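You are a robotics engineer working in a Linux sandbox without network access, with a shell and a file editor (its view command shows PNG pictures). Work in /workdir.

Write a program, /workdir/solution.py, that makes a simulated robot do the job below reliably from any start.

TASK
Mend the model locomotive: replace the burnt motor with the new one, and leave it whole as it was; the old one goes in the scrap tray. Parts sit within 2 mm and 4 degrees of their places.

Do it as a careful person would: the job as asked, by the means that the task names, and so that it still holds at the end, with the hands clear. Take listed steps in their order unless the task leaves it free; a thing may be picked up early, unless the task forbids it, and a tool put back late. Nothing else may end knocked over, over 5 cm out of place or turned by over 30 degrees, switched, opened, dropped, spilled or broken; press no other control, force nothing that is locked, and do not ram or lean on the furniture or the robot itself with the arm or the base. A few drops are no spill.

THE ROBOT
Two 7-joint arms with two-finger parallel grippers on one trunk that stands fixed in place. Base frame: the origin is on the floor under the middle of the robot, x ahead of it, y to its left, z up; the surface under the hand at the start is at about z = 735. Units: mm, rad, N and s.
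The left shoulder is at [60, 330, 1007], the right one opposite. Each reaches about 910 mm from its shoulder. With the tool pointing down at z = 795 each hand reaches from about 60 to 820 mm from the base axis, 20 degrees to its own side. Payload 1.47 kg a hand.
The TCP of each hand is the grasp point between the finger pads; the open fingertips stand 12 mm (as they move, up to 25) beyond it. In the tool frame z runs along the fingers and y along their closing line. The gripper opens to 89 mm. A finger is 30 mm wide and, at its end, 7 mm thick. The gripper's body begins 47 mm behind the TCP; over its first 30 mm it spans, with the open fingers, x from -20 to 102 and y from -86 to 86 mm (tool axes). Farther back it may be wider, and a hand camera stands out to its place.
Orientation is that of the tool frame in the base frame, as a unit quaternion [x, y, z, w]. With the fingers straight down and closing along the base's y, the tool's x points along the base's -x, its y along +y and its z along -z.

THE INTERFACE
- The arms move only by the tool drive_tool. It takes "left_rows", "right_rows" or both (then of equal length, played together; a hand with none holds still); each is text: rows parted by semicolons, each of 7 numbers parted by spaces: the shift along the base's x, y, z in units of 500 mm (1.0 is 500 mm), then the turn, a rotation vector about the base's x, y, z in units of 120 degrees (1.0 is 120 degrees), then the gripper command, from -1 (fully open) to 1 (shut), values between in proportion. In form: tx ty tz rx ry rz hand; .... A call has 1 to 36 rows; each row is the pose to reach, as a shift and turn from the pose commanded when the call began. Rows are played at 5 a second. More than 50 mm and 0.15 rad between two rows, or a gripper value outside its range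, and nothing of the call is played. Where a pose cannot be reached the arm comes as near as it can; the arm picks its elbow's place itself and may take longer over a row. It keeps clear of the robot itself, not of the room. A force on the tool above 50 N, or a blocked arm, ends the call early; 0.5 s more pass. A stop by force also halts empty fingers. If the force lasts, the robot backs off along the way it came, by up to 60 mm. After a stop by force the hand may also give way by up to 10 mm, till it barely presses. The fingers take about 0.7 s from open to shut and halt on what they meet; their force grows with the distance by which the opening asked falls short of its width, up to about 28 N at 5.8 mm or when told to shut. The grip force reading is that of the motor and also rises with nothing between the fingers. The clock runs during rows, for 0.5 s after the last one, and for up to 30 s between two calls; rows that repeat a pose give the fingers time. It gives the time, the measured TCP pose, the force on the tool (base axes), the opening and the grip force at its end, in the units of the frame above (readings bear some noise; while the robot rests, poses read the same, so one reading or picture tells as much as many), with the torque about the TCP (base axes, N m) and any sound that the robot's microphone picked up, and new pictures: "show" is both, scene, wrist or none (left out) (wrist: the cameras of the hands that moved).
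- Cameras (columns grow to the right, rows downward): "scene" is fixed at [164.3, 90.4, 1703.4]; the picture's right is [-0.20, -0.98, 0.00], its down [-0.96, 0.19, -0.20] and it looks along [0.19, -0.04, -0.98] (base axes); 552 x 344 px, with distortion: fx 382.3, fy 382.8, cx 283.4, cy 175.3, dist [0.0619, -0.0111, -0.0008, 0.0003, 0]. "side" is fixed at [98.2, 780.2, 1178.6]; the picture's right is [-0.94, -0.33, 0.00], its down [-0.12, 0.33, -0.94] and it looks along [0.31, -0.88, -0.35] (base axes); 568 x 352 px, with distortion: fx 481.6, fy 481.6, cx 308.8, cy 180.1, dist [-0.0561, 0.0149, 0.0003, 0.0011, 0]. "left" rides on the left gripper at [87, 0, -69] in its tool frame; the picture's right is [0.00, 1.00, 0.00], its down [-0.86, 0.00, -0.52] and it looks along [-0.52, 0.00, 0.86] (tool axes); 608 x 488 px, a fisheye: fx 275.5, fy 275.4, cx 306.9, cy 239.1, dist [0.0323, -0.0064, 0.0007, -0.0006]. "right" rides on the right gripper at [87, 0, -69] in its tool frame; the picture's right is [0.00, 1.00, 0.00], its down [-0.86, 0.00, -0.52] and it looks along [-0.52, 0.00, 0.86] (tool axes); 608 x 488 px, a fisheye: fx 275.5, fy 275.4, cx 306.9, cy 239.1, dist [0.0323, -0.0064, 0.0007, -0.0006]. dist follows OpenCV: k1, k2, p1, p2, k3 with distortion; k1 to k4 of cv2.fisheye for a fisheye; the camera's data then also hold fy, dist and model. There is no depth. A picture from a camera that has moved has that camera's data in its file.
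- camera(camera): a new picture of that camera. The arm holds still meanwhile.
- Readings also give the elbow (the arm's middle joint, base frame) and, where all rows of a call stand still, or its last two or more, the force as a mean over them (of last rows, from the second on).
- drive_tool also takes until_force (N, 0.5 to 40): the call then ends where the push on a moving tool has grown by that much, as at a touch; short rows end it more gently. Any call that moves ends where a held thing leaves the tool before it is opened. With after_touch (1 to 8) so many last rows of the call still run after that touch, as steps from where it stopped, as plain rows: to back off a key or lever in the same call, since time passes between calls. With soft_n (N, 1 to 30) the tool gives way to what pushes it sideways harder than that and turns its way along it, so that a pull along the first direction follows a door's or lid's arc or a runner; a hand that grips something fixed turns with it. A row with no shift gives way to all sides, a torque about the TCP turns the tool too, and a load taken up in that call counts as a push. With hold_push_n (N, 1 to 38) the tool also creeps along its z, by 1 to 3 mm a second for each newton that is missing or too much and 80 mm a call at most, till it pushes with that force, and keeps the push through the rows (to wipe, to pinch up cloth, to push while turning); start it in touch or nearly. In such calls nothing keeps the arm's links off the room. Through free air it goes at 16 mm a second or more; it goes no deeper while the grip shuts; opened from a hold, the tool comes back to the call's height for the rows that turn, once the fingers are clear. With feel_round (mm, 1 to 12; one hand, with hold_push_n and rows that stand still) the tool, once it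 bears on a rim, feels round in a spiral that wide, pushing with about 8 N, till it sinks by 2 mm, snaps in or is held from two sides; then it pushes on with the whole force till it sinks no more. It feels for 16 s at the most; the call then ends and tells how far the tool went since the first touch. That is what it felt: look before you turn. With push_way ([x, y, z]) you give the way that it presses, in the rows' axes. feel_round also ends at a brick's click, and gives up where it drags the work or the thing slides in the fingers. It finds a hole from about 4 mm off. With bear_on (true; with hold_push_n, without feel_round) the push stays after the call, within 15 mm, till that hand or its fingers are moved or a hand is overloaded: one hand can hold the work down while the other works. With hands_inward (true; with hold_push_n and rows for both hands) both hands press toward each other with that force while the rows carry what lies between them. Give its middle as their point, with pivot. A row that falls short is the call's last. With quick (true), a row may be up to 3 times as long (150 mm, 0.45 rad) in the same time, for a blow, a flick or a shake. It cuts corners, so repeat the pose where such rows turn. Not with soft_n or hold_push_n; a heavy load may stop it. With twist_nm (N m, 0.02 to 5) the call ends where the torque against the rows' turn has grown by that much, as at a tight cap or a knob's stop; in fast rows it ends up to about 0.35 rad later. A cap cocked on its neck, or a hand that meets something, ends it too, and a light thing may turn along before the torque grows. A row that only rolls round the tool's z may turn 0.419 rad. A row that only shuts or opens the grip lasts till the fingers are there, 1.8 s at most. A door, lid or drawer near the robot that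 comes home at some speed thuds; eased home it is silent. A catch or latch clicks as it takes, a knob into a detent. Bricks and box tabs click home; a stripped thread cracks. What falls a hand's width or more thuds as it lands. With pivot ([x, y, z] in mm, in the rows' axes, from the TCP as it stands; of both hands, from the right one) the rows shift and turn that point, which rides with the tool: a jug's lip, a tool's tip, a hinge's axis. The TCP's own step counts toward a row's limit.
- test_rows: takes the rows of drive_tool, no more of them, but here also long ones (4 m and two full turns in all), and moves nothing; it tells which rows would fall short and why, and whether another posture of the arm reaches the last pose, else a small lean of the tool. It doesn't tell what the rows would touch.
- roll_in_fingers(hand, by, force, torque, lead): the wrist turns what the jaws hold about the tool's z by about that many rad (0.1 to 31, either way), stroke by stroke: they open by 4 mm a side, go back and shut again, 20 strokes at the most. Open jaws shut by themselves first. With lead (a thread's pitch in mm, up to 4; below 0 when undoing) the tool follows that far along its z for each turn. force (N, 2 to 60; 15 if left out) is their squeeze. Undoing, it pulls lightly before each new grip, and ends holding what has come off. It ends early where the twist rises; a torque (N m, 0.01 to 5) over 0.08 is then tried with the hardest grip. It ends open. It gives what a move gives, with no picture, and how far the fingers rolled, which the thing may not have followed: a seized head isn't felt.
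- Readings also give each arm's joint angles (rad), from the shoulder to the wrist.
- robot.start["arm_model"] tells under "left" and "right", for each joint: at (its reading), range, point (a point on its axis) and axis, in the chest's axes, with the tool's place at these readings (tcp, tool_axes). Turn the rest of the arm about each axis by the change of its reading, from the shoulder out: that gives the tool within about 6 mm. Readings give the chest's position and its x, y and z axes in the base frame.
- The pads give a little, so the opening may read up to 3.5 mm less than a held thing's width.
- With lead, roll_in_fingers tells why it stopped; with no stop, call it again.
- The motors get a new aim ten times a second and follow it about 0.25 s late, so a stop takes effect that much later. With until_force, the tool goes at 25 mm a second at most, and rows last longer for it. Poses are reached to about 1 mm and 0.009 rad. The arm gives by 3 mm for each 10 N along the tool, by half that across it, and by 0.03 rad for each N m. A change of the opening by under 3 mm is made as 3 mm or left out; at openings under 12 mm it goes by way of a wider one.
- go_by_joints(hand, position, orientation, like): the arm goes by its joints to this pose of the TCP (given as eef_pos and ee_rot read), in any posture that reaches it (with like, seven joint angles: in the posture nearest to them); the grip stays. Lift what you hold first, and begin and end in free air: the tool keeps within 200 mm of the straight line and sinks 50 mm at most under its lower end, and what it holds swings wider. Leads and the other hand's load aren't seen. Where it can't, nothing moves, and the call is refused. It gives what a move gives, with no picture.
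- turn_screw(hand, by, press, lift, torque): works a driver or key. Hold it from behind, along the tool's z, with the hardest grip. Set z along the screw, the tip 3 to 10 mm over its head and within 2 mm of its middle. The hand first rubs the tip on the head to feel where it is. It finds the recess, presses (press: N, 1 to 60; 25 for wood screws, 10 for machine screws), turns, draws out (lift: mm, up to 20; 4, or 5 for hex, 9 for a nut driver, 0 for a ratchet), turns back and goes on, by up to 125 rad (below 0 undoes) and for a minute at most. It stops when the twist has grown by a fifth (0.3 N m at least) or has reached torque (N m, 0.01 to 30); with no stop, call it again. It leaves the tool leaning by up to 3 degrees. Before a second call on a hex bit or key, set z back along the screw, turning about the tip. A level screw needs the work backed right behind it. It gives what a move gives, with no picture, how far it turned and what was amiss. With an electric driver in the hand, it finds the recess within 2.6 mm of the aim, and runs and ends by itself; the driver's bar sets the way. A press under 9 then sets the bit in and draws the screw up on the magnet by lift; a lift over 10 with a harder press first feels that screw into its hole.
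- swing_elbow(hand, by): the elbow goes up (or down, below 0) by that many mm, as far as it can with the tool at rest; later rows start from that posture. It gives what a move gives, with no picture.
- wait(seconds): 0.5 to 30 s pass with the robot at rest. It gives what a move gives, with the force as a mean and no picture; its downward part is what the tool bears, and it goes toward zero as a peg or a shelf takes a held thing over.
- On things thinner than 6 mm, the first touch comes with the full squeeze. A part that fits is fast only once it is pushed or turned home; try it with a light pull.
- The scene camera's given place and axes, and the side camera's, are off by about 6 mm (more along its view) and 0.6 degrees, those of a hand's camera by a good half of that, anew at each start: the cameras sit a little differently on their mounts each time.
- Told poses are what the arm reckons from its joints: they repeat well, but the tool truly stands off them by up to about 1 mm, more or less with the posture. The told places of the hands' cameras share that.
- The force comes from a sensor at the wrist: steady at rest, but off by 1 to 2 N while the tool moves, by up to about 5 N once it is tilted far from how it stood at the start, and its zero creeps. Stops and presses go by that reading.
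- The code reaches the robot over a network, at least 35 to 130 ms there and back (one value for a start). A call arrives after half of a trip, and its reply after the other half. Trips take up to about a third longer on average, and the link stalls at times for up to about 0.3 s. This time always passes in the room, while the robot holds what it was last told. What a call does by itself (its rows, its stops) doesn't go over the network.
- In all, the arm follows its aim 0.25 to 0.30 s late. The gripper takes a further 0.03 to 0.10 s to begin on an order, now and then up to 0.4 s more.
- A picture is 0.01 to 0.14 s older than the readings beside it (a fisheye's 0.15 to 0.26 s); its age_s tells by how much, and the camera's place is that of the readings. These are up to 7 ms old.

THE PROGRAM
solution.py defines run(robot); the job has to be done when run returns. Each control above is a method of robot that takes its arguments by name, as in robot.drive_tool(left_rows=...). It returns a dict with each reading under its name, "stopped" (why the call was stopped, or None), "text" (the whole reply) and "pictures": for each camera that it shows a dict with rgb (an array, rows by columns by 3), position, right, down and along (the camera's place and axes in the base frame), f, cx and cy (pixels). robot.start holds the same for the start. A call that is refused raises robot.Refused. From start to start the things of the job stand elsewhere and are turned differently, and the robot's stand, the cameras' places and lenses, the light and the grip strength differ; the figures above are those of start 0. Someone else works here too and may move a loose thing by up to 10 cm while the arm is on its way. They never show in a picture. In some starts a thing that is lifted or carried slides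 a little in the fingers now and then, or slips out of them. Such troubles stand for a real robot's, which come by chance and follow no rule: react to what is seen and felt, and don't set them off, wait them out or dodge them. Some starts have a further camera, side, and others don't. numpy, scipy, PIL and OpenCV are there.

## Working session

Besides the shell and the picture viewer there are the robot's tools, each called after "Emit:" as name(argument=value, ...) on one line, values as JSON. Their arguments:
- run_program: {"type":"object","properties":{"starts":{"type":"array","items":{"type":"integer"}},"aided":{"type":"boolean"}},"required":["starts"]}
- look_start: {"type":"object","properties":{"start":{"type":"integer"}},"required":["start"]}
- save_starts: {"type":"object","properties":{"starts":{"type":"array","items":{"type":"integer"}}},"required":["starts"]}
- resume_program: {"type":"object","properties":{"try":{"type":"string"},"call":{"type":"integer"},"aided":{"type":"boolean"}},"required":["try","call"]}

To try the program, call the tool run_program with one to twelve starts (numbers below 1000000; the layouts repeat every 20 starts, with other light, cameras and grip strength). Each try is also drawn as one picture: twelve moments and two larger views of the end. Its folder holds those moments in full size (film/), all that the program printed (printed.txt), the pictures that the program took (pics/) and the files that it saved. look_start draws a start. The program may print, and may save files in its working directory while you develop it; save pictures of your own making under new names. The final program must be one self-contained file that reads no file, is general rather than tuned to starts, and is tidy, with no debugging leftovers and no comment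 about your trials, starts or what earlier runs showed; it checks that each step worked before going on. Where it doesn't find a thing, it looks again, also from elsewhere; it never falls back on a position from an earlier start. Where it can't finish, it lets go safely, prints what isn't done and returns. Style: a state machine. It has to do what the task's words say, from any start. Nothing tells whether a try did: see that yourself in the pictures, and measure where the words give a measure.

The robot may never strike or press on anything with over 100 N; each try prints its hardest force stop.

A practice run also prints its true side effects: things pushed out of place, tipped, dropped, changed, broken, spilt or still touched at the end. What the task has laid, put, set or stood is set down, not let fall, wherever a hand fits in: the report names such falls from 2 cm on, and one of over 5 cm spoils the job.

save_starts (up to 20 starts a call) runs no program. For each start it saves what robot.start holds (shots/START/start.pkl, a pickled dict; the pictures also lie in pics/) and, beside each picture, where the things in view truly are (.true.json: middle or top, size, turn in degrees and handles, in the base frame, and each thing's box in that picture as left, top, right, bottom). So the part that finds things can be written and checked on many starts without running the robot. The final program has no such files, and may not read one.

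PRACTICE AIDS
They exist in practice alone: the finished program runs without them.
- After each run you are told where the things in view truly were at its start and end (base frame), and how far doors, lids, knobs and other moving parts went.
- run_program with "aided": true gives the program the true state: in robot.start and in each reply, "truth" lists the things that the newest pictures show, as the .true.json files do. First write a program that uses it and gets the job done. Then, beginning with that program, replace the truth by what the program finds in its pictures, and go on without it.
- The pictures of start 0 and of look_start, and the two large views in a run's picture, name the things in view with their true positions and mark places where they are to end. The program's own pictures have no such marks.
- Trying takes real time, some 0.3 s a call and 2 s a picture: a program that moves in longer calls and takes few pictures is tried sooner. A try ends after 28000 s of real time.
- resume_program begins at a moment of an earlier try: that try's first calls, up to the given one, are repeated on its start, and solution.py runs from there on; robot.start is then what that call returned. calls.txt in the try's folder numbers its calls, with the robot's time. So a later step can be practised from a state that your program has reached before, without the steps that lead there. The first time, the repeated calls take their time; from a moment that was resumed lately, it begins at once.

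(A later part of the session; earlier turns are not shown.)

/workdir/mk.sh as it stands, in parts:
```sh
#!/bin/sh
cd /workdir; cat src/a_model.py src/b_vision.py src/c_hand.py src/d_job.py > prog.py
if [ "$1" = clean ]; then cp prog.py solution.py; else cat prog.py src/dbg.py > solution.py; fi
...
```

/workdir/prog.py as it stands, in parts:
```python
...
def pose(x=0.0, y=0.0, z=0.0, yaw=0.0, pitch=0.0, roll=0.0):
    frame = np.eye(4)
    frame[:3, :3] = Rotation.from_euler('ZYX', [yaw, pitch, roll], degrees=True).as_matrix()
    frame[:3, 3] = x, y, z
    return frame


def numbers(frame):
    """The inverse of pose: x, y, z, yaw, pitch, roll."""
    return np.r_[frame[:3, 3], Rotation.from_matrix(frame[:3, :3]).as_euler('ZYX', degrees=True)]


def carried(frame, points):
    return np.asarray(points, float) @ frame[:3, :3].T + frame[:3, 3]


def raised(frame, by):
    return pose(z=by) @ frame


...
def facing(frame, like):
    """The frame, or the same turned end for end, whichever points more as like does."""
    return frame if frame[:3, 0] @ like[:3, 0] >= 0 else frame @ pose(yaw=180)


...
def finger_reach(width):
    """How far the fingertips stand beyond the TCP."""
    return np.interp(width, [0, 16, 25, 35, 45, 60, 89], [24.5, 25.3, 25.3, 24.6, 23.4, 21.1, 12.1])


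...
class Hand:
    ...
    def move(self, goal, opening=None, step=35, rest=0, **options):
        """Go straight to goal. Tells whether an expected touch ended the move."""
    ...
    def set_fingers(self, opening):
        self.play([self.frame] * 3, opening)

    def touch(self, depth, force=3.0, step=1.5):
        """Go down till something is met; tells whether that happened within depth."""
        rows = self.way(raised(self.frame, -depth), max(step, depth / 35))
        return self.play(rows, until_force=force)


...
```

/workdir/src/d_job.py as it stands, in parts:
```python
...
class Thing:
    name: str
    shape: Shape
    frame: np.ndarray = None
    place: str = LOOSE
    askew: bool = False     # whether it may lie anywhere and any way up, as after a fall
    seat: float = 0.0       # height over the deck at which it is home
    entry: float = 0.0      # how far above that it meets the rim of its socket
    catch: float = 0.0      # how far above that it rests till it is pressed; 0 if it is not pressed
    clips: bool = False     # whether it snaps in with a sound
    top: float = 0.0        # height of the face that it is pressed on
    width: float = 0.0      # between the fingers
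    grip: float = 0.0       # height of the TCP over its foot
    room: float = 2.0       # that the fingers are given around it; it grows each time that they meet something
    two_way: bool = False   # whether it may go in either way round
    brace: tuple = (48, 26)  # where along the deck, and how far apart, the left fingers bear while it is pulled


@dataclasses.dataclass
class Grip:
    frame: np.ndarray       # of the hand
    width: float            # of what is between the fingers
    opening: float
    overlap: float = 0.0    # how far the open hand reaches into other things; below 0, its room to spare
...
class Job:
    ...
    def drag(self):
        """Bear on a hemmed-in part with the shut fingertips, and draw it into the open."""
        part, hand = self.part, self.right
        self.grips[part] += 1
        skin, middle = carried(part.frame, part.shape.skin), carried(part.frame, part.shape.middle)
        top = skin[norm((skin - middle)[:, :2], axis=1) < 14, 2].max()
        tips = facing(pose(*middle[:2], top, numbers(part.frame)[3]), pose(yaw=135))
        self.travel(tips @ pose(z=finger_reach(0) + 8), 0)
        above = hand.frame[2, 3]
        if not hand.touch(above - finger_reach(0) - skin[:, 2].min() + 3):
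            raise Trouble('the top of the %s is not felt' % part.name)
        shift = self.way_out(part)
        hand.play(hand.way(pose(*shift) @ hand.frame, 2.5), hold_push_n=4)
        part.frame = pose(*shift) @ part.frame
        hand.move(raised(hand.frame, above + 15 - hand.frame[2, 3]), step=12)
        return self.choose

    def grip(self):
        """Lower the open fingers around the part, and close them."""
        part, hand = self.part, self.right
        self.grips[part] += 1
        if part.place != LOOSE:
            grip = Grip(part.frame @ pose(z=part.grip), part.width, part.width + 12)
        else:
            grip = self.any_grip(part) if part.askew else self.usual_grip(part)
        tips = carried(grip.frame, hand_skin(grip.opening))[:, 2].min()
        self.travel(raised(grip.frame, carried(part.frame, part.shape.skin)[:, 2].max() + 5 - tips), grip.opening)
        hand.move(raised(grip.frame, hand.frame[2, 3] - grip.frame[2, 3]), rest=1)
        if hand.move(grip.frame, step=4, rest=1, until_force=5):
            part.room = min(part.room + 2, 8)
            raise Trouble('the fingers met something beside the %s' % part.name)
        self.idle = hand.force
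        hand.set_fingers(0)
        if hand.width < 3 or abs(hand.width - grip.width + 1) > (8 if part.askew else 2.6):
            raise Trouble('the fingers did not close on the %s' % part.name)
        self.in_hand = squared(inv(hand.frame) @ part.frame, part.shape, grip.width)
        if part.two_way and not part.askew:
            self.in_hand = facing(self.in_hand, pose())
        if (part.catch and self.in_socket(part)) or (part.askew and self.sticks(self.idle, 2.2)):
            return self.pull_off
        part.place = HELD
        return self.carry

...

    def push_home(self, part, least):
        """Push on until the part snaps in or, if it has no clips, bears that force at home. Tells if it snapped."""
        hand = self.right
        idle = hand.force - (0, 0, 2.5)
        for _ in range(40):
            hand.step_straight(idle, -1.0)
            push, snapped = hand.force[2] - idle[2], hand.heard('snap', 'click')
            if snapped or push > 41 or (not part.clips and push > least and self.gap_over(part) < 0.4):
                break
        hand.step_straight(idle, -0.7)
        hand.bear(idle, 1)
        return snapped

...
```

```bash
cd /workdir && cat src/a_model.py src/c_hand.py
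```

```text
"""Replace the burnt motor of the model locomotive with the new one.

The right hand takes off shell, decoder, weight and motor while the left one holds the chassis
down, puts the burnt motor in the scrap tray, and builds the locomotive up again. Things are found
by their colours and then measured by fitting their edges in the right hand's camera.

Units are mm, degrees and N. A frame is a 4 x 4 matrix. A thing's frame has its origin under its
middle, x along its length and z up. A hand's frame has its origin at the TCP, the fingers along
-z, closing along y, and the camera on the -x side.
"""
import collections
import contextlib
import dataclasses
import itertools

import cv2
import numpy as np
from numpy.linalg import inv, norm
from scipy.ndimage import maximum_filter1d
from scipy.optimize import least_squares
from scipy.spatial.transform import Rotation


# ---------------------------------------------------------------------------------------- geometry

def pose(x=0.0, y=0.0, z=0.0, yaw=0.0, pitch=0.0, roll=0.0):
    frame = np.eye(4)
    frame[:3, :3] = Rotation.from_euler('ZYX', [yaw, pitch, roll], degrees=True).as_matrix()
    frame[:3, 3] = x, y, z
    return frame


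def numbers(frame):
    """The inverse of pose: x, y, z, yaw, pitch, roll."""
    return np.r_[frame[:3, 3], Rotation.from_matrix(frame[:3, :3]).as_euler('ZYX', degrees=True)]


def carried(frame, points):
    return np.asarray(points, float) @ frame[:3, :3].T + frame[:3, 3]


def raised(frame, by):
    return pose(z=by) @ frame


def levelled(frame):
    return pose(*numbers(frame)[:4])


def level_like(frame, other):
    """The frame made level, at the height of the other."""
    return levelled(raised(frame, other[2, 3] - frame[2, 3]))


def tilt(frame):
    return np.degrees(np.arccos(np.clip(frame[2, 2], -1, 1)))


def facing(frame, like):
    """The frame, or the same turned end for end, whichever points more as like does."""
    return frame if frame[:3, 0] @ like[:3, 0] >= 0 else frame @ pose(yaw=180)


def box(x0, x1, y0, y1, z0, z1):
    return np.sort(np.reshape([x0, x1, y0, y1, z0, z1], (3, 2)).astype(float))


def within(bounds, points):
    """Whether points lie in a box, as seen from above."""
    return ((points[..., :2] >= bounds[:2, 0]) & (points[..., :2] <= bounds[:2, 1])).all(-1)


def box_skin(bounds, spacing):
    """Points on the faces of a box."""
    axes = [np.linspace(lo, hi, int((hi - lo) / spacing) + 2) for lo, hi in bounds]
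    grid = np.stack(np.meshgrid(*axes), -1).reshape(-1, 3)
    return grid[((grid == bounds[:, 0]) | (grid == bounds[:, 1])).any(1)]


def hidden(eye, points, bodies):
    """Which of the points the bodies hide from the eye."""
    covered = np.zeros(len(points), bool)
    for frame, boxes in bodies:
        start = carried(inv(frame), points)
        ray = carried(inv(frame), eye) - start
        ray[abs(ray) < 1e-9] = 1e-9
        for bounds in boxes:
            near, far = (bounds[:, 0] + 0.25 - start) / ray, (bounds[:, 1] - 0.25 - start) / ray
            covered |= np.minimum(near, far).max(1).clip(min=0) < np.maximum(near, far).min(1).clip(max=1)
    return covered


# ------------------------------------------------------------------------------------------ shapes

def chain(*points):
    return list(zip(points[:-1], points[1:]))


def rectangle(x0, x1, half_width, z):
    return chain((x0, -half_width, z), (x1, -half_width, z), (x1, half_width, z), (x0, half_width, z),
                 (x0, -half_width, z))


def ring(centre, radius, first, second, sides=16):
    angles = np.linspace(0, 2 * np.pi, sides + 1)[:, None]
    rim = np.cos(angles) * first + np.sin(angles) * second
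    return chain(*(centre + rim * radius / np.cos(np.pi / sides)))


def both_sides(edges):
    return [np.multiply(edge, (1, side, 1)) for edge in edges for side in (1, -1)]


def both_ends(edges):
    return [np.multiply(edge, (end, 1, 1)) for edge in edges for end in (1, -1)]


def block(colour, x0, x1, half_width, z0, z1):
    return [(colour, box(x0, x1, -half_width, half_width, z0, z1))]


def twin_blocks(colour, x0, x1, *rest):
    return block(colour, x0, x1, *rest) + block(colour, -x1, -x0, *rest)


class Shape:
    """Coloured boxes that fill a thing, and points along the edges that show in a picture."""

    def __init__(self, solids, edges):
        self.solids, self.edges = solids, np.array(edges, float)
        self.boxes = np.array([bounds for _, bounds in solids])
        self.hull = np.c_[self.boxes[:, :, 0].min(0), self.boxes[:, :, 1].max(0)]
        self.height, self.length, self.middle = self.hull[2, 1], np.ptp(self.hull[0]), self.hull.mean(1)
        self.skin = np.vstack([box_skin(bounds, 3) for bounds in self.boxes])
        points, tangents = [], []
        for start, end in self.edges:
            count = max(1, int(norm(end - start) / 2))
            points += [start + (end - start) * (k + 0.5) / count for k in range(count)]
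            tangents += [(end - start) / norm(end - start)] * count
        self.points, self.tangents = np.array(points), np.array(tangents)

    def resting(self, frame, floor):
        """The frame raised or lowered till the thing just touches the floor."""
        return raised(frame, floor - carried(frame, self.skin)[:, 2].min())

    def lying(self, place, pitch=0.0, roll=0.0):
        """The thing's frame when it rests, tilted so, with its middle over a level frame."""
        return self.resting(place @ pose(pitch=pitch, roll=roll) @ pose(*-self.middle), place[2, 3])

    def rolled(self, frame, rolls):
        """The thing's frames when it keeps its middle and its long axis, but has these rolls."""
        axle = pose(*carried(frame, self.middle), *numbers(frame)[3:5])
        return [axle @ pose(roll=roll) @ pose(*-self.middle) for roll in rolls]

    def colours_from_above(self, x, y):
        """The thing's colour at these places, or '' beside it."""
        colours = np.full(x.shape, '', 'U8')
        for colour, bounds in sorted(self.solids, key=lambda solid: solid[1][2, 1]):
            colours[(x >= bounds[0, 0]) & (x <= bounds[0, 1]) & (y >= bounds[1, 0]) & (y <= bounds[1, 1])] = colour
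        return colours

    def level_of(self, colour):
        heights = np.array([bounds[2] for name, bounds in self.solids if name == colour])
        return (heights.min() + heights.max()) / 2


X, Y, Z = np.eye(3)


def shell_shape():
    roof = [(21.15, 18.5 * v, 43.6 - 3.4 * v * v) for v in np.linspace(-1, 1, 7)]
    side = [((24, 13.6, 35.7), (82.5, 13.6, 35.7)), ((24, 15.35, 33.3), (82.5, 15.35, 33.3)),
            ((82.5, 15.35, 0), (82.5, 15.35, 33.3)), ((22, 15.35, 0), (82.5, 15.35, 0)),
            ((19.1, 18.2, 0), (19.1, 18.2, 37)), ((0, 18.5, 40.4), (21.15, 18.5, 40.4))]
    for z in (19.2, 22.8):
        side += [((22, 15.35, z), (82.5, 15.35, z)), ((0, 18.2, z), (18, 18.2, z))]
    end = [((82.5, -13.6, 35.7), (82.5, 13.6, 35.7)), ((82.5, -15.35, 0), (82.5, 15.35, 0))]
    return Shape(block('orange', -82.5, 82.5, 15.35, 0, 33.3) + block('orange', -82.5, 82.5, 13.6, 0, 35.7)
                 + block('orange', -19.1, 19.1, 18.2, 0, 40) + twin_blocks('slate', 62, 74, 6, 35, 36)
                 + block('slate', -21.15, 21.15, 18.5, 39.2, 40.4) + block('slate', -21.15, 21.15, 8, 40, 42.8),
                 both_ends(both_sides(side) + end + chain(*roof) + ring((68, 0, 36.4), 8, X, Y)))


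def decoder_shape():
    traces = [((18, y, 11.9), (60.3, y, 11.9)) for y in (6.7, 8.35)]
    end = (rectangle(25.9, 36.4, 4.1, 12.1) + rectangle(61.2, 66.3, 2.1, 14.1) + both_sides(traces)
           + rectangle(48.2, 58.2, 5, 0) + [((17.1, -9.55, 11.9), (17.1, 9.55, 11.9))])
    return Shape(block('green', -66.1, 66.1, 10, 10.2, 11.9) + block('blue', -17.1, 17.1, 9.55, 11, 18)
                 + twin_blocks('slate', 48.2, 58.2, 5, 0, 10.5),
                 rectangle(-66.1, 66.1, 10, 11.9) + rectangle(-66.1, 66.1, 9.8, 10.2)
                 + rectangle(-17.1, 17.1, 9.55, 18) + both_ends(end))


def weight_shape():
    side = chain((0, 10.4, 17.1), (31.3, 10.4, 17.1), (31.3, 10.4, 0), (41.05, 10.4, 0), (41.05, 10.4, 23))
    return Shape(block('grey', -41.05, 41.05, 10.4, 17.1, 23) + twin_blocks('grey', 31.3, 41.05, 10.4, 0, 23),
                 rectangle(-41.05, 41.05, 10.4, 23)
                 + both_ends(both_sides(side) + [((x, -10.4, 0), (x, 10.4, 0)) for x in (31.3, 41.05)]))


def motor_shape(body, flywheel):
    side = (chain((0, 8, 17), (14.7, 8, 17), (14.7, 4.05, 20.3))
            + chain((0, 8, 2), (14.7, 8, 2), (14.7, 6.2, 0)))
    end = (both_sides(side) + rectangle(9, 13, 2, 20.3)
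           + ring((19.5, 0, 10), 7.2, Y, Z, 14) + ring((25.8, 0, 10), 7.2, Y, Z, 14))
    solids = block(body, -15, 15, 8, 2, 17) + block(body, -15, 15, 6, 0, 18.5) + block(body, -15, 15, 4, 0, 20.3)
    for half_width, half_height in ((6.8, 2.5), (5.1, 5.1), (2.5, 6.8)):
        solids += twin_blocks(flywheel, 19.2, 26.2, half_width, 10 - half_height, 10 + half_height)
    return Shape(solids, rectangle(-14.7, 14.7, 4.05, 20.3) + rectangle(-14.7, 14.7, 6.2, 0) + both_ends(end))


def chassis_shape():
    """The chassis on its track, with the origin in the middle of the deck."""
    def socket(x0, x1, half_width, z, wall):
        return rectangle(x0, x1, half_width, z) + rectangle(x0 + wall, x1 - wall, half_width - wall, z)

    end = (socket(29.25, 42.9, 12.4, 4.8, 1.4) + socket(45.1, 61.3, 8, 19.1, 2.05)
           + rectangle(71.75, 78.4, 10.7, 9))
    return Shape(block('slate', -105, 105, 18.5, -17, 0) + block('brown', -131, 131, 24, -25, -17)
                 + twin_blocks('brown', 106, 116, 16, -17, -5) + twin_blocks('slate', 29.25, 42.9, 12.4, 0, 4.8)
                 + twin_blocks('slate', 45.1, 61.3, 8, 0, 19.1) + twin_blocks('slate', 71.75, 78.4, 10.7, 0, 9),
                 rectangle(-98.6, 98.6, 18.5, 0) + socket(-18, 18, 10.4, 1.8, 1.7) + both_ends(end))


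def tray_shape():
    walls = [('red', box(-65, 65, 41 * side, 45 * side, 0, 25)) for side in (1, -1)]
    return Shape(block('red', -65, 65, 45, 0, 4) + twin_blocks('red', 61, 65, 45, 0, 25) + walls,
                 both_ends([((65, -36, 25), (65, 36, 25))]) + both_sides([((-56, 45, 25), (56, 45, 25))]))


def hand_boxes(width):
    """What a hand fills at this opening: body and camera, then the fingers with their ribs and links."""
    tip, half = -finger_reach(width), width / 2
    boxes = [box(-22, 22, -50, 50, 47, 77), box(-45, 45, -45, 45, 77, 220), box(-104, -68, -18, 18, 47, 100)]
    for side in (1, -1):
        for half_breadth, thickness, z0, z1 in ((15, 8, tip, tip + 35), (9, 16, tip + 7, tip + 35),
                                                (20, 26, tip + 35, tip + 48), (20, 56 - 0.3 * half, tip + 48, 77)):
            boxes.append(box(-half_breadth, half_breadth, side * half, side * (half + thickness), z0, z1))
    return np.array(boxes)


def finger_reach(width):
    """How far the fingertips stand beyond the TCP."""
    return np.interp(width, [0, 16, 25, 35, 45, 60, 89], [24.5, 25.3, 25.3, 24.6, 23.4, 21.1, 12.1])


# ------------------------------------------------------------------------------------------- hands

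OPEN = 89.0
TOOL_TO_HAND = np.diag([-1.0, 1.0, -1.0, 1.0])
SHOULDER, ARM_LENGTH, WRIST = (60.0, 330.0), 700.0, 300.0


class Trouble(Exception):
    """A step did not work out."""


class OutOfReach(Trouble):
    """The arm, in the posture that it has, falls short of a pose."""


class Hand:
    """One arm. readings is the newest reply of the robot, and is shared by both hands."""

    def __init__(self, robot, side, readings):
        self.robot, self.side, self.readings, self.opening = robot, side, readings, OPEN
        self.mirror = 1 if side == 'left' else -1

    @property
    def frame(self):
        tool = pose(*self.readings[self.side + '_eef_pos'])
        tool[:3, :3] = Rotation.from_quat(self.readings[self.side + '_ee_rot']).as_matrix()
        return tool @ TOOL_TO_HAND

    @property
    def force(self):
        return np.array(self.readings[self.side + '_wrist_force'], float)

    @property
    def width(self):
        return float(self.readings[self.side + '_gripper_width'])

    @property
    def holds(self):
        return self.opening == 0 and self.width > 3

    def heard(self, *sounds):
        lines = [line for line in self.readings['text'].splitlines() if line.startswith('heard')]
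        return any(sound in line for sound in sounds for line in lines)

    def unwound(self, frame):
        """A frame's numbers, with the yaw counted the way that this wrist can turn."""
        values, middle = numbers(frame), 145 * self.mirror
        values[3] = (values[3] - middle + 180) % 360 - 180 + middle
        return values

    def posture(self, frame):
        """Roughly the joint angles that reach an upright frame with the elbow up."""
        x, y, _, yaw, _, _ = self.unwound(frame)
        inward = np.arctan2(SHOULDER[1] - self.mirror * y, x - SHOULDER[0])
        return [inward, 0.0, 0.0, 2.0, 0.0, 1.2, inward + self.mirror * np.radians(yaw) - np.pi]

    def stretch(self, wrist):
        """Roughly how far places of the wrist lie beyond the arm's reach; below 0, within it."""
        return norm(wrist[..., :2] * (1, self.mirror) - SHOULDER, axis=-1) - ARM_LENGTH

    def reaches(self, frame):
        """Roughly whether the arm gets to a frame with some of the wrist's turn to spare."""
        return abs(self.posture(frame)[6]) < 2.75 and self.stretch(carried(frame, (0, 0, WRIST))) < 0

    @property
    def wound_up(self):
        """Whether wide turns of the hand have twisted the upper arm far from its usual posture."""
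        return abs(self.readings[self.side + '_joint angles'][2]) > 0.9

    def swing_to(self, goal):
        """Go by the joints through free air, to end with the elbow up and the wrist unwound."""
        quaternion = Rotation.from_matrix((goal @ TOOL_TO_HAND)[:3, :3]).as_quat()
        self.readings.update(self.robot.go_by_joints(
            hand=self.side, position=goal[:3, 3].tolist(), orientation=quaternion.tolist(),
            like=np.clip(self.posture(goal), -3, 3).tolist()))

    def way(self, goal, step):
        """Frames from here to goal, at most step mm and 7.5 degrees apart."""
        first = self.unwound(self.frame)
        change = self.unwound(goal) - first
        count = max(1, int(np.ceil(max(norm(change[:3]) / step, abs(change[3:]).sum() / 7.5))))
        return [pose(*(first + change * k / count)) for k in range(1, count + 1)]

    def play(self, frames, opening=None, **options):
        """Run through the frames in one call. Tells whether an expected touch ended it."""
        if opening is not None:
            self.opening = min(opening, OPEN)
        here, rows = self.frame, []
        for frame in frames:
            turn = Rotation.from_matrix(frame[:3, :3] @ here[:3, :3].T).as_rotvec() / np.radians(120)
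            values = np.r_[(frame - here)[:3, 3] / 500, turn, 1 - 2 * self.opening / OPEN]
            rows.append(' '.join('%.6f' % value for value in values))
        self.readings.update(self.robot.drive_tool(**{self.side + '_rows': ';'.join(rows)}, **options))
        stopped = self.readings['stopped'] or ''
        if '(left hand): the held thing left' in stopped and (self.opening or self.side == 'right'):
            return False        # The bracing fingers touch a part on both sides, but do not hold it.
        if stopped and ('until_force' not in options or 'held thing' in stopped):
            raise Trouble('the %s hand was stopped: %s' % (self.side, stopped))
        return bool(stopped)

    def move(self, goal, opening=None, step=35, rest=0, **options):
        """Go straight to goal. Tells whether an expected touch ended the move."""
        for _ in range(5):
            rows = self.way(goal, step)
            if self.play(rows[:18] if len(rows) > 22 else rows + [goal] * rest, opening, **options):
                return True
            if len(rows) <= 22 and not self.readings['stopped']:
                break
        miss = numbers(inv(goal) @ self.frame)
        if norm(miss[:3]) > 8 or norm(miss[3:]) > 4:
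            raise OutOfReach('the %s hand cannot reach its pose' % self.side)
        return False

    def roll(self, angle):
        """Turn about the fingers' direction."""
        steps = np.linspace(0, angle, int(abs(angle) / 7.5) + 2)[1:]
        self.play([self.frame @ pose(yaw=step) for step in (*steps, angle)])

    def shift(self, x=0.0, y=0.0, z=0.0):
        """A small step from the commanded pose; the force is read at rest after it."""
        self.play([pose(x, y, z) @ self.frame] * 3)

    def step_straight(self, idle, z):
        """A small step up or down that gives way to the sideways force."""
        self.shift(*(0.35 * (self.force - idle)[:2]).clip(-1.2, 1.2), z)

    def bear(self, idle, force):
        """Step up or down till the hand bears straight down with this force; tells whether it does."""
        for _ in range(12):
            push = self.force - idle
            if abs(push[2] - force) < 3:
                return True
            self.step_straight(idle, np.clip(0.4 * (push[2] - force), -2.5, 3.5))
        return False

    def set_fingers(self, opening):
        self.play([self.frame] * 3, opening)

    def touch(self, depth, force=3.0, step=1.5):
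        """Go down till something is met; tells whether that happened within depth."""
        rows = self.way(raised(self.frame, -depth), max(step, depth / 35))
        return self.play(rows, until_force=force)


class Terrain:
    """The height of whatever stands on the board, widened by a margin."""
    CELL, CELLS = 2.0, 500

    def __init__(self, chassis, bodies, margin):
        self.to_chassis = inv(chassis)
        across = (np.arange(self.CELLS) - self.CELLS / 2) * self.CELL
        x, y = np.meshgrid(across, across, indexing='ij')
        leaflet = BOARD_LEVEL + ((LEAFLET_FOOT - y) * LEAFLET_SLOPE).clip(max=LEAFLET_HEIGHT)
        self.heights = np.where((y <= LEAFLET_FOOT) & (abs(x) < LEAFLET_HALF_WIDTH), leaflet, -1000).astype(np.float32)
        for points in bodies:
            cells, levels = self.cells(points)
            np.maximum.at(self.heights, cells, levels)
        size = 2 * int(round(margin / self.CELL)) + 1
        self.heights = cv2.dilate(self.heights, cv2.getStructuringElement(cv2.MORPH_ELLIPSE, (size, size)))

    def cells(self, points):
        local = carried(self.to_chassis, points)
        index = np.rint(local[:, :2] / self.CELL + self.CELLS / 2).astype(int).clip(0, self.CELLS - 1)
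        return (index[:, 0], index[:, 1]), local[:, 2]

    def overlap(self, points):
        """How far the points have to rise to be clear of everything; below 0, their room to spare."""
        cells, levels = self.cells(points)
        return (self.heights[cells] - levels).max()

    def share_in(self, points):
        cells, levels = self.cells(points)
        return np.mean(self.heights[cells] > levels)


def hand_skin(width):
    return np.vstack([box_skin(bounds, 5 if bounds[2, 0] < 20 else 10) for bounds in hand_boxes(width)])
```

```bash
cd /workdir && cat src/b_vision.py; cat src/dbg.py; cat src/drop.py; cat dr.sh ev.sh
```

```text
# ------------------------------------------------------------------------------------------ vision

# Ranges of log(R / G), log(B / G) and log(G), each taken relative to the cream board.
COLOURS = {
    'orange': ((0.42, 0.88), (-0.6, -0.03), (-2.0, 0.3)),
    'red': ((0.72, 2.0), (-0.1, 0.25), (-3.0, -0.6)),
    'green': ((-2.0, -0.17), (-0.8, 0.1), (-2.0, 0.3)),
    'blue': ((-1.0, -0.1), (0.4, 2.0), (-2.0, 0.3)),
    'gold': ((-0.02, 0.4), (-2.0, -0.36), (-1.5, 1.0)),
    'grey': ((-0.2, 0.02), (0.085, 0.3), (-0.75, 1.0)),
    'slate': ((-0.2, 0.03), (0.06, 0.3), (-3.0, -0.35)),
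    'brown': ((0.05, 0.4), (-0.5, 0.13), (-3.0, -0.65)),
}
COLOUR_SOFTNESS = (0.06, 0.05, 0.2)


def sample(image, pixels):
    pixels = pixels.astype(np.float32)
    return cv2.remap(image, pixels[..., 0], pixels[..., 1], cv2.INTER_CUBIC)


def camera_frame(picture):
    frame = pose(*picture['position'])
    frame[:3, :3] = Rotation.from_matrix(np.c_[picture['right'], picture['down'], picture['along']]).as_matrix()
    return frame


class View:
    """A picture with its camera. mount corrects the camera's told frame, in the camera's own axes."""

    def __init__(self, picture, told, mount, blockers, board_points):
        self.lens, self.told, self.blockers = picture, told, blockers
        self.camera = told @ pose(*mount)
        self.image = cv2.GaussianBlur(np.asarray(picture['rgb'], np.float32), (0, 0), 0.6)
        self.tones = self.tones_against_board(board_points)

    def project(self, points, camera=None):
        x, y, z = np.moveaxis(carried(inv(self.camera if camera is None else camera), points), -1, 0)
        k = self.lens.get('dist', np.zeros(5))
        if self.lens.get('model') == 'fisheye':
            radius = np.hypot(x, y) + 1e-9
            angle = np.arctan2(radius, z)
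            scale = angle * np.polyval([k[3], k[2], k[1], k[0], 1], angle ** 2) / radius
            u, v = x * scale, y * scale
        else:
            x, y = x / z.clip(min=1), y / z.clip(min=1)
            square = x * x + y * y
            scale = np.polyval([k[4], k[1], k[0], 1], square.clip(max=2))
            u = x * scale + 2 * k[2] * x * y + k[3] * (square + 2 * x * x)
            v = y * scale + 2 * k[3] * x * y + k[2] * (square + 2 * y * y)
        return np.stack([self.lens['cx'] + self.lens['f'] * u,
                         self.lens['cy'] + self.lens.get('fy', self.lens['f']) * v], -1)

    def shows(self, points, bodies=()):
        """Which of the points are in the picture, and hidden by neither the hand nor the bodies."""
        rows, columns = self.image.shape[:2]
        pixels = self.project(points)
        inside = (pixels > 4).all(1) & (pixels < (columns - 5, rows - 5)).all(1)
        if self.lens.get('model') == 'fisheye':
            inside &= (norm(pixels - (columns / 2, rows / 2), axis=1) < columns / 2 - 6) & (pixels[:, 1] < 0.84 * rows)
        return inside & ~hidden(self.camera[:3, 3], points, [*self.blockers, *bodies])

    def tones_against_board(self, board_points):
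        seen = board_points[self.shows(board_points)]
        colours = sample(self.image, self.project(seen)[None])[0] if len(seen) > 50 else self.image.reshape(-1, 3)
        bright = colours[colours[:, 1] >= np.percentile(colours[:, 1], 30)]
        middle = np.median(bright[:, 1]) + 8
        board = middle * np.median((bright + 8) / (bright[:, 1:2] + 8), axis=0)
        red, green, blue = np.moveaxis(np.log((self.image + 8) / board), -1, 0)
        return np.dstack([red - green, blue - green, green]).astype(np.float32)

    def likeness(self, colour, points):
        """From 0 to 1, how well a grid of points has this colour."""
        tones, ranges = sample(self.tones, self.project(points)), np.array(COLOURS[colour])
        depth = np.minimum(tones - ranges[:, 0], ranges[:, 1] - tones) / COLOUR_SOFTNESS
        return (0.5 + depth.min(-1)).clip(0, 1).astype(np.float32)

    def contrasts(self, points, tangents, reach):
        """The contrast across edges, every quarter pixel up to reach pixels to either side."""
        pixels = self.project(points)
        along = self.project(points + 0.5 * tangents) - pixels
        along /= norm(along, axis=1, keepdims=True) + 1e-9
        normals = along[:, ::-1] * (1, -1)
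        across = np.arange(-reach - 0.5, reach + 0.51, 0.25)[:, None] * normals[:, None]
        strips = sum(sample(self.image, (pixels + slide * along)[:, None] + across) for slide in (-1.5, 0, 1.5)) / 3
        return pixels, normals, norm(strips[:, 4:] - strips[:, :-4], axis=2)


def spot(view, shape, centre, radius, floor, allowed=None):
    """The level frame near centre where the shape's colours match the picture best, and the score."""
    cell = 1.0 if radius < 40 else 2.0
    size = norm(shape.hull[:2, 1]) + 10
    kernel_x, kernel_y = np.meshgrid(*[np.arange(-int(size / cell), int(size / cell) + 1) * cell] * 2)
    names = sorted(set(shape.colours_from_above(kernel_x, kernel_y).ravel()) - {''})
    steps = np.arange(-radius - size, radius + size, cell)
    x, y = np.meshgrid(centre[0] + steps, centre[1] + steps)
    maps = {name: view.likeness(name, np.dstack([x, y, 0 * x + floor + shape.level_of(name)])) for name in names}
    near = np.hypot(x - centre[0], y - centre[1]) <= radius
    if allowed:
        near &= allowed(np.dstack([x, y, 0 * x + floor]))
    best = (-np.inf, None)
    for yaw in np.arange(-90, 90, 5.0):
        cos, sin = np.cos(np.radians(yaw)), np.sin(np.radians(yaw))
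        colours = shape.colours_from_above(cos * kernel_x + sin * kernel_y, cos * kernel_y - sin * kernel_x)
        distance = cv2.distanceTransform((colours == '').astype(np.uint8), cv2.DIST_L2, 3) * cell
        halo = (distance > 2) & (distance < 9)
        score = near * 1.0
        for name in names:
            kernel = (colours == name) / (colours == name).sum() - halo / halo.sum()
            score *= cv2.filter2D(maps[name], -1, kernel.astype(np.float32)).clip(min=0) ** (1 / len(names))
        at = np.unravel_index(score.argmax(), score.shape)
        if score[at] > best[0]:
            best = (score[at], pose(x[at], y[at], floor, yaw))
    return best[1], best[0]


class Cloud:
    """How well each place in a region has each of a shape's colours, in several views at once.

    It serves to find a thing that may lie any way up. The region is a box in the given frame; of
    its places, only those count that free accepts. Slate, which the chassis has too, is left
    out; blue, which may be underneath, counts only where it helps.
    """

    def __init__(self, views, shape, frame, bounds, cell, free, bodies):
        self.shape, self.corner, self.cell = shape, frame @ pose(*bounds[:, 0]), cell
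        self.random = np.random.default_rng(0)
        self.size = np.ceil(np.ptp(bounds, axis=1) / cell).astype(int)
        grid = carried(self.corner, np.indices(self.size).reshape(3, self.size[0], -1).transpose(1, 2, 0) * cell)
        self.points = grid.reshape(-1, 3)
        counted = free(self.points) & np.pad(np.ones(self.size - 2, bool), 1).ravel()
        self.volumes, self.probes = [], []
        self.colours = np.array(sorted({colour for colour, _ in shape.solids} - {'slate'}))
        for colour in self.colours:
            likeness = np.array([0.1 + 0.9 * view.likeness(colour, grid).ravel() for view in views])
            some = np.flatnonzero(counted & (likeness.max(0) > 0.35))
            for row, view in zip(likeness, views):
                row[some[~view.shows(self.points[some], bodies)]] = 0.45
            self.volumes.append((likeness.prod(0) ** (1 / len(views)) - 0.1) / 0.9 * counted)
            self.probes.append(self.scatter(colour))
        sizes = np.ptp(shape.hull, axis=1)
        self.halo = np.vstack([np.where(axis, end * (sizes / 2 + 5), sizes * self.random.uniform(-0.4, 0.4, (20, 3)))
                               for axis in np.eye(3) for end in (1, -1)])

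    def scatter(self, colour):
        """Points that fill the shape where it has this colour, told from its middle."""
        boxes = np.array([bounds for name, bounds in self.shape.solids if name == colour])
        sizes = np.ptp(boxes, axis=2)
        chosen = self.random.choice(len(boxes), 100, p=sizes.prod(1) / sizes.prod(1).sum())
        points = boxes[chosen].mean(2) + (sizes[chosen] - 1) * self.random.uniform(-0.5, 0.5, (100, 3))
        return points[self.shape.colours_from_above(*points.T[:2]) == colour] - self.shape.middle

    def scores(self, guesses):
        """How much more the shape has its colours than its surroundings, for rows of middle and angles."""
        turns = self.corner[:3, :3].T @ Rotation.from_euler('ZYX', guesses[:, 3:], degrees=True).as_matrix()
        middles = carried(inv(self.corner), guesses[:, :3])

        def cells(points):
            index = np.rint((turns @ points.T + middles[..., None]) / self.cell).astype(int)
            return np.ravel_multi_index(index.swapaxes(0, 1), self.size, mode='clip')

        halo, slant = cells(self.halo), self.shape.length * abs(turns[:, 2, 0])
        contrasts = np.array([volume[cells(probes)].mean(1) - volume[halo].mean(1)
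                              for volume, probes in zip(self.volumes, self.probes)])
        return np.maximum(contrasts.mean(0), contrasts[self.colours != 'blue'].mean(0)) - slant / 1000

    def best(self, count=6000):
        """The frame that scores best, bred from random guesses, and its score."""
        random, shape = self.random, self.shape
        odds = sum(volume ** 4 / max((volume ** 4).sum(), 1e-9) for volume in self.volumes) + 1e-12
        angles = np.c_[random.uniform(-90, 90, count), random.normal(0, 18, count), 90 * random.integers(-1, 3, count)]
        offsets = Rotation.from_euler('ZYX', angles, degrees=True).apply(random.choice(np.vstack(self.probes), count))
        guesses = np.c_[random.choice(self.points, count, p=odds / odds.sum()) - offsets, angles]
        for spread in np.geomspace(5, 0.7, 8):
            kept = guesses[np.argsort(-self.scores(guesses))[:150]]
            spreads = spread * np.array([1, 1, 1, 70 / shape.length, 70 / shape.length, 0])
            guesses = np.vstack([kept, np.repeat(kept, 12, 0) + random.normal(0, spreads, (12 * len(kept), 6))])
        scores = self.scores(guesses)
        return pose(*guesses[scores.argmax()]) @ pose(*-shape.middle), scores.max()


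def terminals(views, frame, bodies):
    """Above 0 as far as the views show brass terminals on the top of a motor that lies so, below 0 if none."""
    spots, evidence = carried(frame, [(x, 0, 20.4) for x in (11, -11, 5, -5)]), 0.0
    for view in views:
        ray = view.camera[:3, 3] - spots.mean(0)
        if ray @ frame[:3, 2] > 0.2 * norm(ray) and view.shows(spots, bodies).all():
            blues = sample(view.tones, view.project(spots)[None])[0, :, 1]
            evidence += blues[2:].mean() - blues[:2].mean() - 0.1
    return evidence


class Fit:
    """A shape's frame, refined from a guess until its edges lie on those of the pictures.

    slack says how far the guess may be off, in x, y, z, yaw, pitch and roll of the shape's own axes.
    support is the share of the edges in view that the pictures bear out.
    """

    def __init__(self, views, shape, guess, slack, bodies=()):
        self.views, self.shape, self.guess, self.bodies = views, shape, guess, bodies
        self.slack, self.change, self.support = np.array(slack, float), np.zeros(6), 0.0
        if not self.choose_points():
            return
        for axes, share in (((0, 1, 3), 1), ((0, 2, 4), 1), ((0, 1, 3), 0.4)):
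            self.search(axes, share)
        if not self.choose_points():
            return
        for reach in (3, 2, 1.5, 1.5):
            self.refine(reach)
        borne_out = (self.weights > 0.2) & (abs(self.misses(self.change)) < 1)
        lengthwise = abs(self.tangents[:, 0]) > 0.7
        self.support = min(borne_out[group].sum() / max(group.sum(), 8) for group in (lengthwise, ~lengthwise))

    @property
    def frame(self):
        return self.guess @ pose(*self.change)

    def choose_points(self):
        """Take the points of the edges that show in each view, and not end on."""
        points, tangents = carried(self.frame, self.shape.points), self.shape.tangents @ self.frame[:3, :3].T
        seen = []
        for view in self.views:
            rays = points - view.camera[:3, 3]
            seen.append(view.shows(points, [*self.bodies, (self.frame, self.shape.boxes)])
                        & (abs((rays * tangents).sum(1)) < 0.93 * norm(rays, axis=1)))
        owners, chosen = np.nonzero(seen)
        self.shares = [(self.views[owner], owners == owner) for owner in np.unique(owners)]
        self.points, self.tangents = self.shape.points[chosen], self.shape.tangents[chosen]
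        return len(chosen) >= 20

    def measure(self, reach):
        points, tangents = carried(self.frame, self.points), self.tangents @ self.frame[:3, :3].T
        found = [view.contrasts(points[share], tangents[share], reach) for view, share in self.shares]
        self.pixels, self.normals, contrasts = map(np.vstack, zip(*found))
        return contrasts

    def misses(self, change):
        points = carried(self.guess @ pose(*change), self.points)
        pixels = np.vstack([view.project(points[share]) for view, share in self.shares])
        return ((pixels - self.pixels) * self.normals).sum(1)

    def slopes(self):
        here = self.misses(self.change)
        return np.array([self.misses(self.change + 0.1 * axis) - here for axis in np.eye(6)]).T / 0.1

    def search(self, axes, share):
        """Try a grid of changes along three axes, and keep the one that meets most contrast."""
        axes = list(axes)
        self.measure(1)
        slopes, spans = self.slopes()[:, axes], self.slack[axes] * share
        sweeps = np.percentile(abs(slopes), 90, axis=0) * spans
        counts = np.round(sweeps / 0.8).clip(0, 14).astype(int)
        grid = np.array(list(itertools.product(*[np.arange(-n, n + 1) / max(n, 1) for n in counts])))
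        reach = int((abs(slopes) @ spans).max()) + 2
        contrasts = self.measure(reach)
        merit = contrasts / (contrasts + 12)
        merit = maximum_filter1d(merit, max(1, int(2 * (sweeps / counts.clip(min=1)).max())), axis=1)
        columns = np.rint(((grid * spans) @ slopes.T + reach) * 4).astype(np.int32)
        scores = merit[np.arange(len(merit)), columns].mean(1)
        changes = self.change[axes] + grid * spans
        self.change[axes] = changes[(scores - 0.01 * ((changes / self.slack[axes]) ** 2).sum(1)).argmax()]

    def refine(self, reach):
        """Pair each point with the edge next to it in the picture, and solve for the frame."""
        contrasts = self.measure(reach)
        offsets = np.arange(-reach, reach + 0.01, 0.25)[1:-1]
        before, middle, after = contrasts[:, :-2], contrasts[:, 1:-1], contrasts[:, 2:]
        peaks = np.where((middle >= before) & (middle > after), middle, 0)
        chosen = np.arange(len(peaks)), (peaks * np.exp(-(offsets / reach) ** 2)).argmax(1)
        between = 0.125 * (before - after)[chosen] / (before - 2 * middle + after)[chosen].clip(max=-1e-6)
        self.weights = np.where(peaks[chosen] > 4, (peaks[chosen] / 25).clip(max=1), 0)
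        self.pixels = self.pixels + (offsets[chosen[1]] + between.clip(-0.25, 0.25))[:, None] * self.normals
        stiffness = np.diag(4 / self.slack)
        for _ in range(3):
            misses = self.misses(self.change)
            trust = self.weights / np.hypot(1, misses / (0.25 * reach))
            self.change -= np.linalg.lstsq(np.r_[self.slopes() * trust[:, None], stiffness],
                                           np.r_[misses * trust, stiffness @ self.change], rcond=None)[0]


def calibrate(fits, frame):
    """The camera's mount, and the level frame at the given height, that explain all fits of one thing."""
    start = numbers(frame)

    def unpack(values):
        return values[:6], pose(*(start[:4] + (values[6], values[7], 0, values[8])))

    def residuals(values):
        mount, placed = unpack(values)
        parts = [values[:6] / (4, 4, 4, 0.5, 0.5, 0.5), values[9:] * 8]
        for fit, arm_error in zip(fits, values[9:].reshape(-1, 3)):
            view, = fit.views
            pixels = view.project(carried(placed, fit.points) + arm_error, view.told @ pose(*mount))
            trust = fit.weights / np.hypot(1, fit.misses(fit.change) / 0.4)
            parts.append(((pixels - fit.pixels) * fit.normals).sum(1) * trust)
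        return np.concatenate(parts)

    return unpack(least_squares(residuals, np.zeros(9 + 3 * len(fits)), max_nfev=12).x)


# ======== development hooks ========
import pickle as _pk, time as _tm
np.set_printoptions(precision=1, suppress=True, linewidth=250)
_log = open('log.txt', 'w'); _J = {}
def _p(*a): print(*a, file=_log, flush=True)
_play = Hand.play
def _dplay(self, frames, opening=None, **o):
    try: return _play(self, frames, opening, **o)
    finally:
        r = self.readings; _J['n'] = _J.get('n', 0) + 1
        _p('    %d %s n%d' % (_J['n'], self.side[0], len(frames)), self.unwound(self.frame), 'e', numbers(inv(frames[-1]) @ self.frame), 'F', self.force, 'T', r[self.side + '_ft_torque'], 'w', self.width,
           'L%.1f' % r['left_wrist_force'][2], r['stopped'] or '', *[l for l in r['text'].splitlines() if l.startswith('heard')], *o)
Hand.play = _dplay
_fit = Fit.__init__
def _dfit(self, view, shape, guess, slack, bodies=()):
    _fit(self, view, shape, guess, slack, bodies)
    _p('  FIT v%s h%.0f' % (getattr(view[0], 'id', '?'), shape.height), numbers(self.frame), 'chg', self.change, 'sup %.2f' % self.support, 'slack', slack[0], slack[2])
Fit.__init__ = _dfit
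_spot = spot
def spot(view, shape, centre, radius, floor, allowed=None):
    f, s = _spot(view, shape, centre, radius, floor, allowed); _p('  SPOT v%s h%.0f r%d' % (getattr(view, 'id', '?'), shape.height, radius), numbers(f)[:4], '%.2f' % s); return f, s
_look = Job.look
def _dlook(self, *a):
    v = _look(self, *a); v.id = _J['v'] = _J.get('v', 0) + 1
    T = self.readings.get('truth')
    _pk.dump(dict(pic={k: x for k, x in v.lens.items() if k != 'rgb'}, png=cv2.imencode('.png', v.lens['rgb'])[1], hand=self.right.frame, told=v.told, mount=self.mount, w=self.right.width, truth=T, in_hand=self.in_hand, part=self.part and self.part.name,
                  things={t.name: (t.frame, t.place) for t in [self.chassis, self.tray, *self.parts]}), open('v%03d.pkl' % v.id, 'wb'))
    for t in T or []:
        for nm in ('bridge', 'new', 'burnt', 'shell', 'decoder'):
            if nm in t['name'] and 'centre' in t: _J.setdefault('T', {})[nm] = t
    if T: _p('  TRUTH', *['%s%s y%s t%s' % (t['name'].split()[-1 if 'loco' in t['name'] or 'scrap' in t['name'] else 0], [int(c) for c in t['centre']], t.get('yaw'), t.get('tilt')) for t in T if 'centre' in t and 'size' in t and any(k in t['name'] for k in ('motor', 'shell', 'chassis', 'decoder', 'weight', 'tray'))])
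    return v
Job.look = _dlook
_fa = Job.find_askew
def _dfa(self, part):
    first, guess = _J.get('v', 0) + 1, part.frame
    try: _fa(self, part)
    finally:
        nm = {'weight': 'bridge'}.get(part.name, part.name.split()[0]); t = _J.get('T', {}).get(nm)
        if t:
            _p('SAMPLE', part.name, first, _J['v'], t, 'call', _J['n'], 'guess', numbers(guess).round(1).tolist())
            n = numbers(part.frame); _p('FOUND', part.name, 'at', carried(inv(self.chassis.frame), t['centre']).round(), 'err', (carried(part.frame, part.shape.middle) - t['centre']).round(), 'yaw%+.0f pitch%+.0f roll%+.0f tilt %.0f/%d' % ((n[3] - t['yaw'] + 90) % 180 - 90, n[4], n[5], tilt(part.frame), t['tilt']), 'scores', *_J.pop('S', []), 'v', first, 'call', _J['n'])
Job.find_askew = _dfa
_ma = Job.measure_askew
def _dma(self, part):
    f, s = _ma(self, part); _J.setdefault('S', []).append('%.2f' % s); return f, s
Job.measure_askew = _dma
def _wrap(name):
    f = getattr(Job, name)
    def g(self):
        _J['job'] = self; _p('STATE', name, self.part and self.part.name, 't=%s' % self.readings['clock'], 'J', *['%.1f' % j for j in self.readings['right_joint angles']], '|', *['%.1f' % j for j in self.readings['left_joint angles']], 'mount', self.mount if name == 'survey' else '')
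        try: return f(self)
        except Exception as e: _p('TROUBLE', name, e); raise
    g.__name__ = name; setattr(Job, name, g)
for _n in 'find_locomotive measure_locomotive survey choose locate search drag grip pull_off carry turn_over set_down lay_in press inspect withdraw recover'.split(): _wrap(_n)
_swing = Hand.swing_to
def _dswing(self, goal):
    _swing(self, goal); _J['n'] = _J.get('n', 0) + 1
    _p('    %d %s swing' % (_J['n'], self.side[0]), self.unwound(self.frame), self.readings[self.side + '_joint angles'], self.readings['stopped'] or '')
Hand.swing_to = _dswing

# ---- drop hook: lets go of a part at a random moment of a carry, DROPS[name] times
import random as _rnd
_R = {'on': False}
def _truth(j, part):
    nm = {'weight': 'bridge'}.get(part.name, part.name.split()[0])
    return next((t for t in j.readings.get('truth') or [] if nm in t['name'] and 'centre' in t), None)
_carry = Job.carry
def _dcarry(self):
    if 'rng' not in _R: _R['rng'] = _rnd.Random(str(self.robot.start['right_joint angles']) + SEED)
    p = self.part
    _R['on'] = DROPS.get(p.name, 0) > 0 and (not p.askew or p is self.burnt) and (self.goal != LOOSE or DROPS[p.name] % 2 == 0)
    to = self.tray.frame if self.goal == SCRAPPED else self.chassis.frame if self.goal == HOME else self.free_place(p)
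    _R['left'] = _R['rng'].uniform(15, 40 + max(norm((to - self.right.frame)[:2, 3]) * (0.6 if self.goal == SCRAPPED else 1), 60))
    try: return _carry(self)
    finally: _R['on'] = False
_dcarry.__name__ = 'carry'; Job.carry = _dcarry
_play2 = Hand.play
def _drop_play(self, frames, opening=None, **o):
    if _R['on'] and self.side == 'right':
        last = self.frame
        for k, f in enumerate(frames):
            _R['left'] -= norm((f - last)[:3, 3]); last = f
            if _R['left'] < 0:
                _R['on'] = False; here, rows, w = self.frame, [], self.width
                for j, g in enumerate(frames[:k + 4] + [frames[:k + 4][-1]] * 3):
                    turn = Rotation.from_matrix(g[:3, :3] @ here[:3, :3].T).as_rotvec() / np.radians(120)
                    rows.append(' '.join('%.6f' % v for v in np.r_[(g - here)[:3, 3] / 500, turn, 1 if j < k else 1 - 2 * (w + 10) / OPEN]))
                self.readings.update(self.robot.drive_tool(right_rows=';'.join(rows))); _J['n'] += 1
                j = _J['job']; DROPS[j.part.name] -= 1; j.setbacks.clear(); j.grips.clear(); here = self.frame
                _play2(self, [raised(here, 25)] * 2 + [raised(here, 50)] * 2, w + 10)
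                _play2(self, [self.frame] * 4, 0, show='both')
                t = _truth(j, j.part)
                _p('DROP', j.part.name, j.goal, 'at', t and (carried(inv(j.chassis.frame), t['centre']), 'yaw', t.get('yaw'), 'tilt', t.get('tilt')), 'call', _J['n'])
                raise Trouble('the right hand was stopped: the held thing left the tool (hook)')
    return _play2(self, frames, opening, **o)
Hand.play = _drop_play
#!/bin/sh
# dr.sh "{'new motor':3}" seed [fed] : solution.py with the drop hook
cd /workdir; ./mk.sh; echo "DROPS = $1; SEED = '$2'" >> solution.py; cat src/drop.py >> solution.py
[ "$3" = fed ] && cat src/fed.py >> solution.py; true
#!/bin/sh
# ev.sh NNN : drops, samples, troubles
for d in /workdir/runs/$1_start*; do echo "== $(basename $d) $(tail -1 $d/printed.txt | cut -c1-110)"; grep -E "^(TROUBLE|FOUND|STATE (drag|turn_over))" $d/log.txt | grep -v "(hook)" | sed -E "s/'name': '[a-z ]*', //; s/'size': \[[^]]*\], //; s/\.0//g; s/'//g; s/ t=.*//" | cut -c1-${2:-150}; done
```

```bash
cd /workdir && cp -r src old/src_044 && python3 - <<'EOF'
import re
p='src/d_job.py'; s=open(p).read()
def sub(a,b):
    global s
    assert s.count(a)==1,(s.count(a),a)
    s=s.replace(a,b)
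sub('''    brace: tuple = (48, 26)  # where along the deck, and how far apart, the left fingers bear while it is pulled
''','''    brace: tuple = (48, 26)  # where along the deck, and how far apart, the left fingers bear while it is pulled

    def level_over(self, point):
        """The height of its upper side around a point."""
        skin = carried(self.frame, self.shape.skin)
        distances = norm((skin - point)[:, :2], axis=1)
        return skin[distances < distances.min() + 14, 2].max()
''')
sub('''        skin, middle = carried(part.frame, part.shape.skin), carried(part.frame, part.shape.middle)
        top = skin[norm((skin - middle)[:, :2], axis=1) < 14, 2].max()
        tips = facing(pose(*middle[:2], top, numbers(part.frame)[3]), pose(yaw=135))
''','''        skin, middle = carried(part.frame, part.shape.skin), carried(part.frame, part.shape.middle)
        tips = facing(pose(*middle[:2], part.level_over(middle), numbers(part.frame)[3]), pose(yaw=135))
''')
sub('''        hand.set_fingers(0)
        if hand.width < 3 or abs(hand.width - grip.width + 1) > (8 if part.askew else 2.6):
''','''        hand.set_fingers(0)
        if hand.width < 3 and part.askew and self.feel_level(part):
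            return self.grip
        if hand.width < 3 or abs(hand.width - grip.width + 1) > (8 if part.askew else 2.6):
''')
sub('''    def push_home(self, part, least):
''','''    def feel_level(self, part):
        """With fingers that have shut over a fallen part, feel how low it lies; tells whether it is there."""
        hand = self.right
        touched = hand.touch(12, 2.5, 1)
        tips = carried(hand.frame, (0, 0, -finger_reach(0)))
        hand.move(raised(hand.frame, 10))
        lower = part.level_over(tips) - tips[2]
        if not touched or lower < 3 or tips[2] < self.board_height + 10:
            return False
        part.frame = raised(part.frame, -lower)
        return True

    def push_home(self, part, least):
''')
open(p,'w').write(s)
EOF
./dr.sh "{'decoder':2,'new motor':3,'weight':1,'burnt motor':1}" e; awk 'length>120' prog.py; grep -n -E "DROP|TROUBLE" runs/044_start83/log.txt | cut -c1-170 | head -30
```

```text
172:DROP decoder loose at (array([ 28.6, -33. , -15.6]), 'yaw', -87.0, 'tilt', 0) call 103
173:TROUBLE carry the right hand was stopped: the held thing left the tool (hook)
284:TROUBLE carry the right hand was stopped: stopped in row 12 (right hand): the held thing left the tool; the commanded pose is now the measured one
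442:DROP burnt motor scrapped at (array([ 75.4,  40.6, -14.6]), 'yaw', -90.0, 'tilt', 0) call 256
443:TROUBLE carry the right hand was stopped: the held thing left the tool (hook)
593:DROP new motor home at (array([-39.9, 104.1, -14.6]), 'yaw', 112.0, 'tilt', 0) call 322
594:TROUBLE carry the right hand was stopped: the held thing left the tool (hook)
652:DROP new motor home at (array([-20.7,  55.2, -14.6]), 'yaw', 100.0, 'tilt', 0) call 351
653:TROUBLE carry the right hand was stopped: the held thing left the tool (hook)
723:DROP new motor home at (array([-21.1,  54.8, -14.6]), 'yaw', 99.0, 'tilt', 0) call 386
724:TROUBLE carry the right hand was stopped: the held thing left the tool (hook)
871:DROP weight home at (array([-45.3,  -0.8,  24.4]), 'yaw', -93.0, 'tilt', 6) call 479
872:TROUBLE carry the right hand was stopped: the held thing left the tool (hook)
946:TROUBLE grip the fingers did not close on the weight
1008:TROUBLE grip the fingers did not close on the weight
1070:TROUBLE grip the fingers did not close on the weight
1132:TROUBLE grip the fingers did not close on the weight
1194:TROUBLE grip the fingers did not close on the weight
1256:TROUBLE grip the fingers did not close on the weight
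1318:TROUBLE grip the fingers did not close on the weight
1380:TROUBLE grip the fingers did not close on the weight
```

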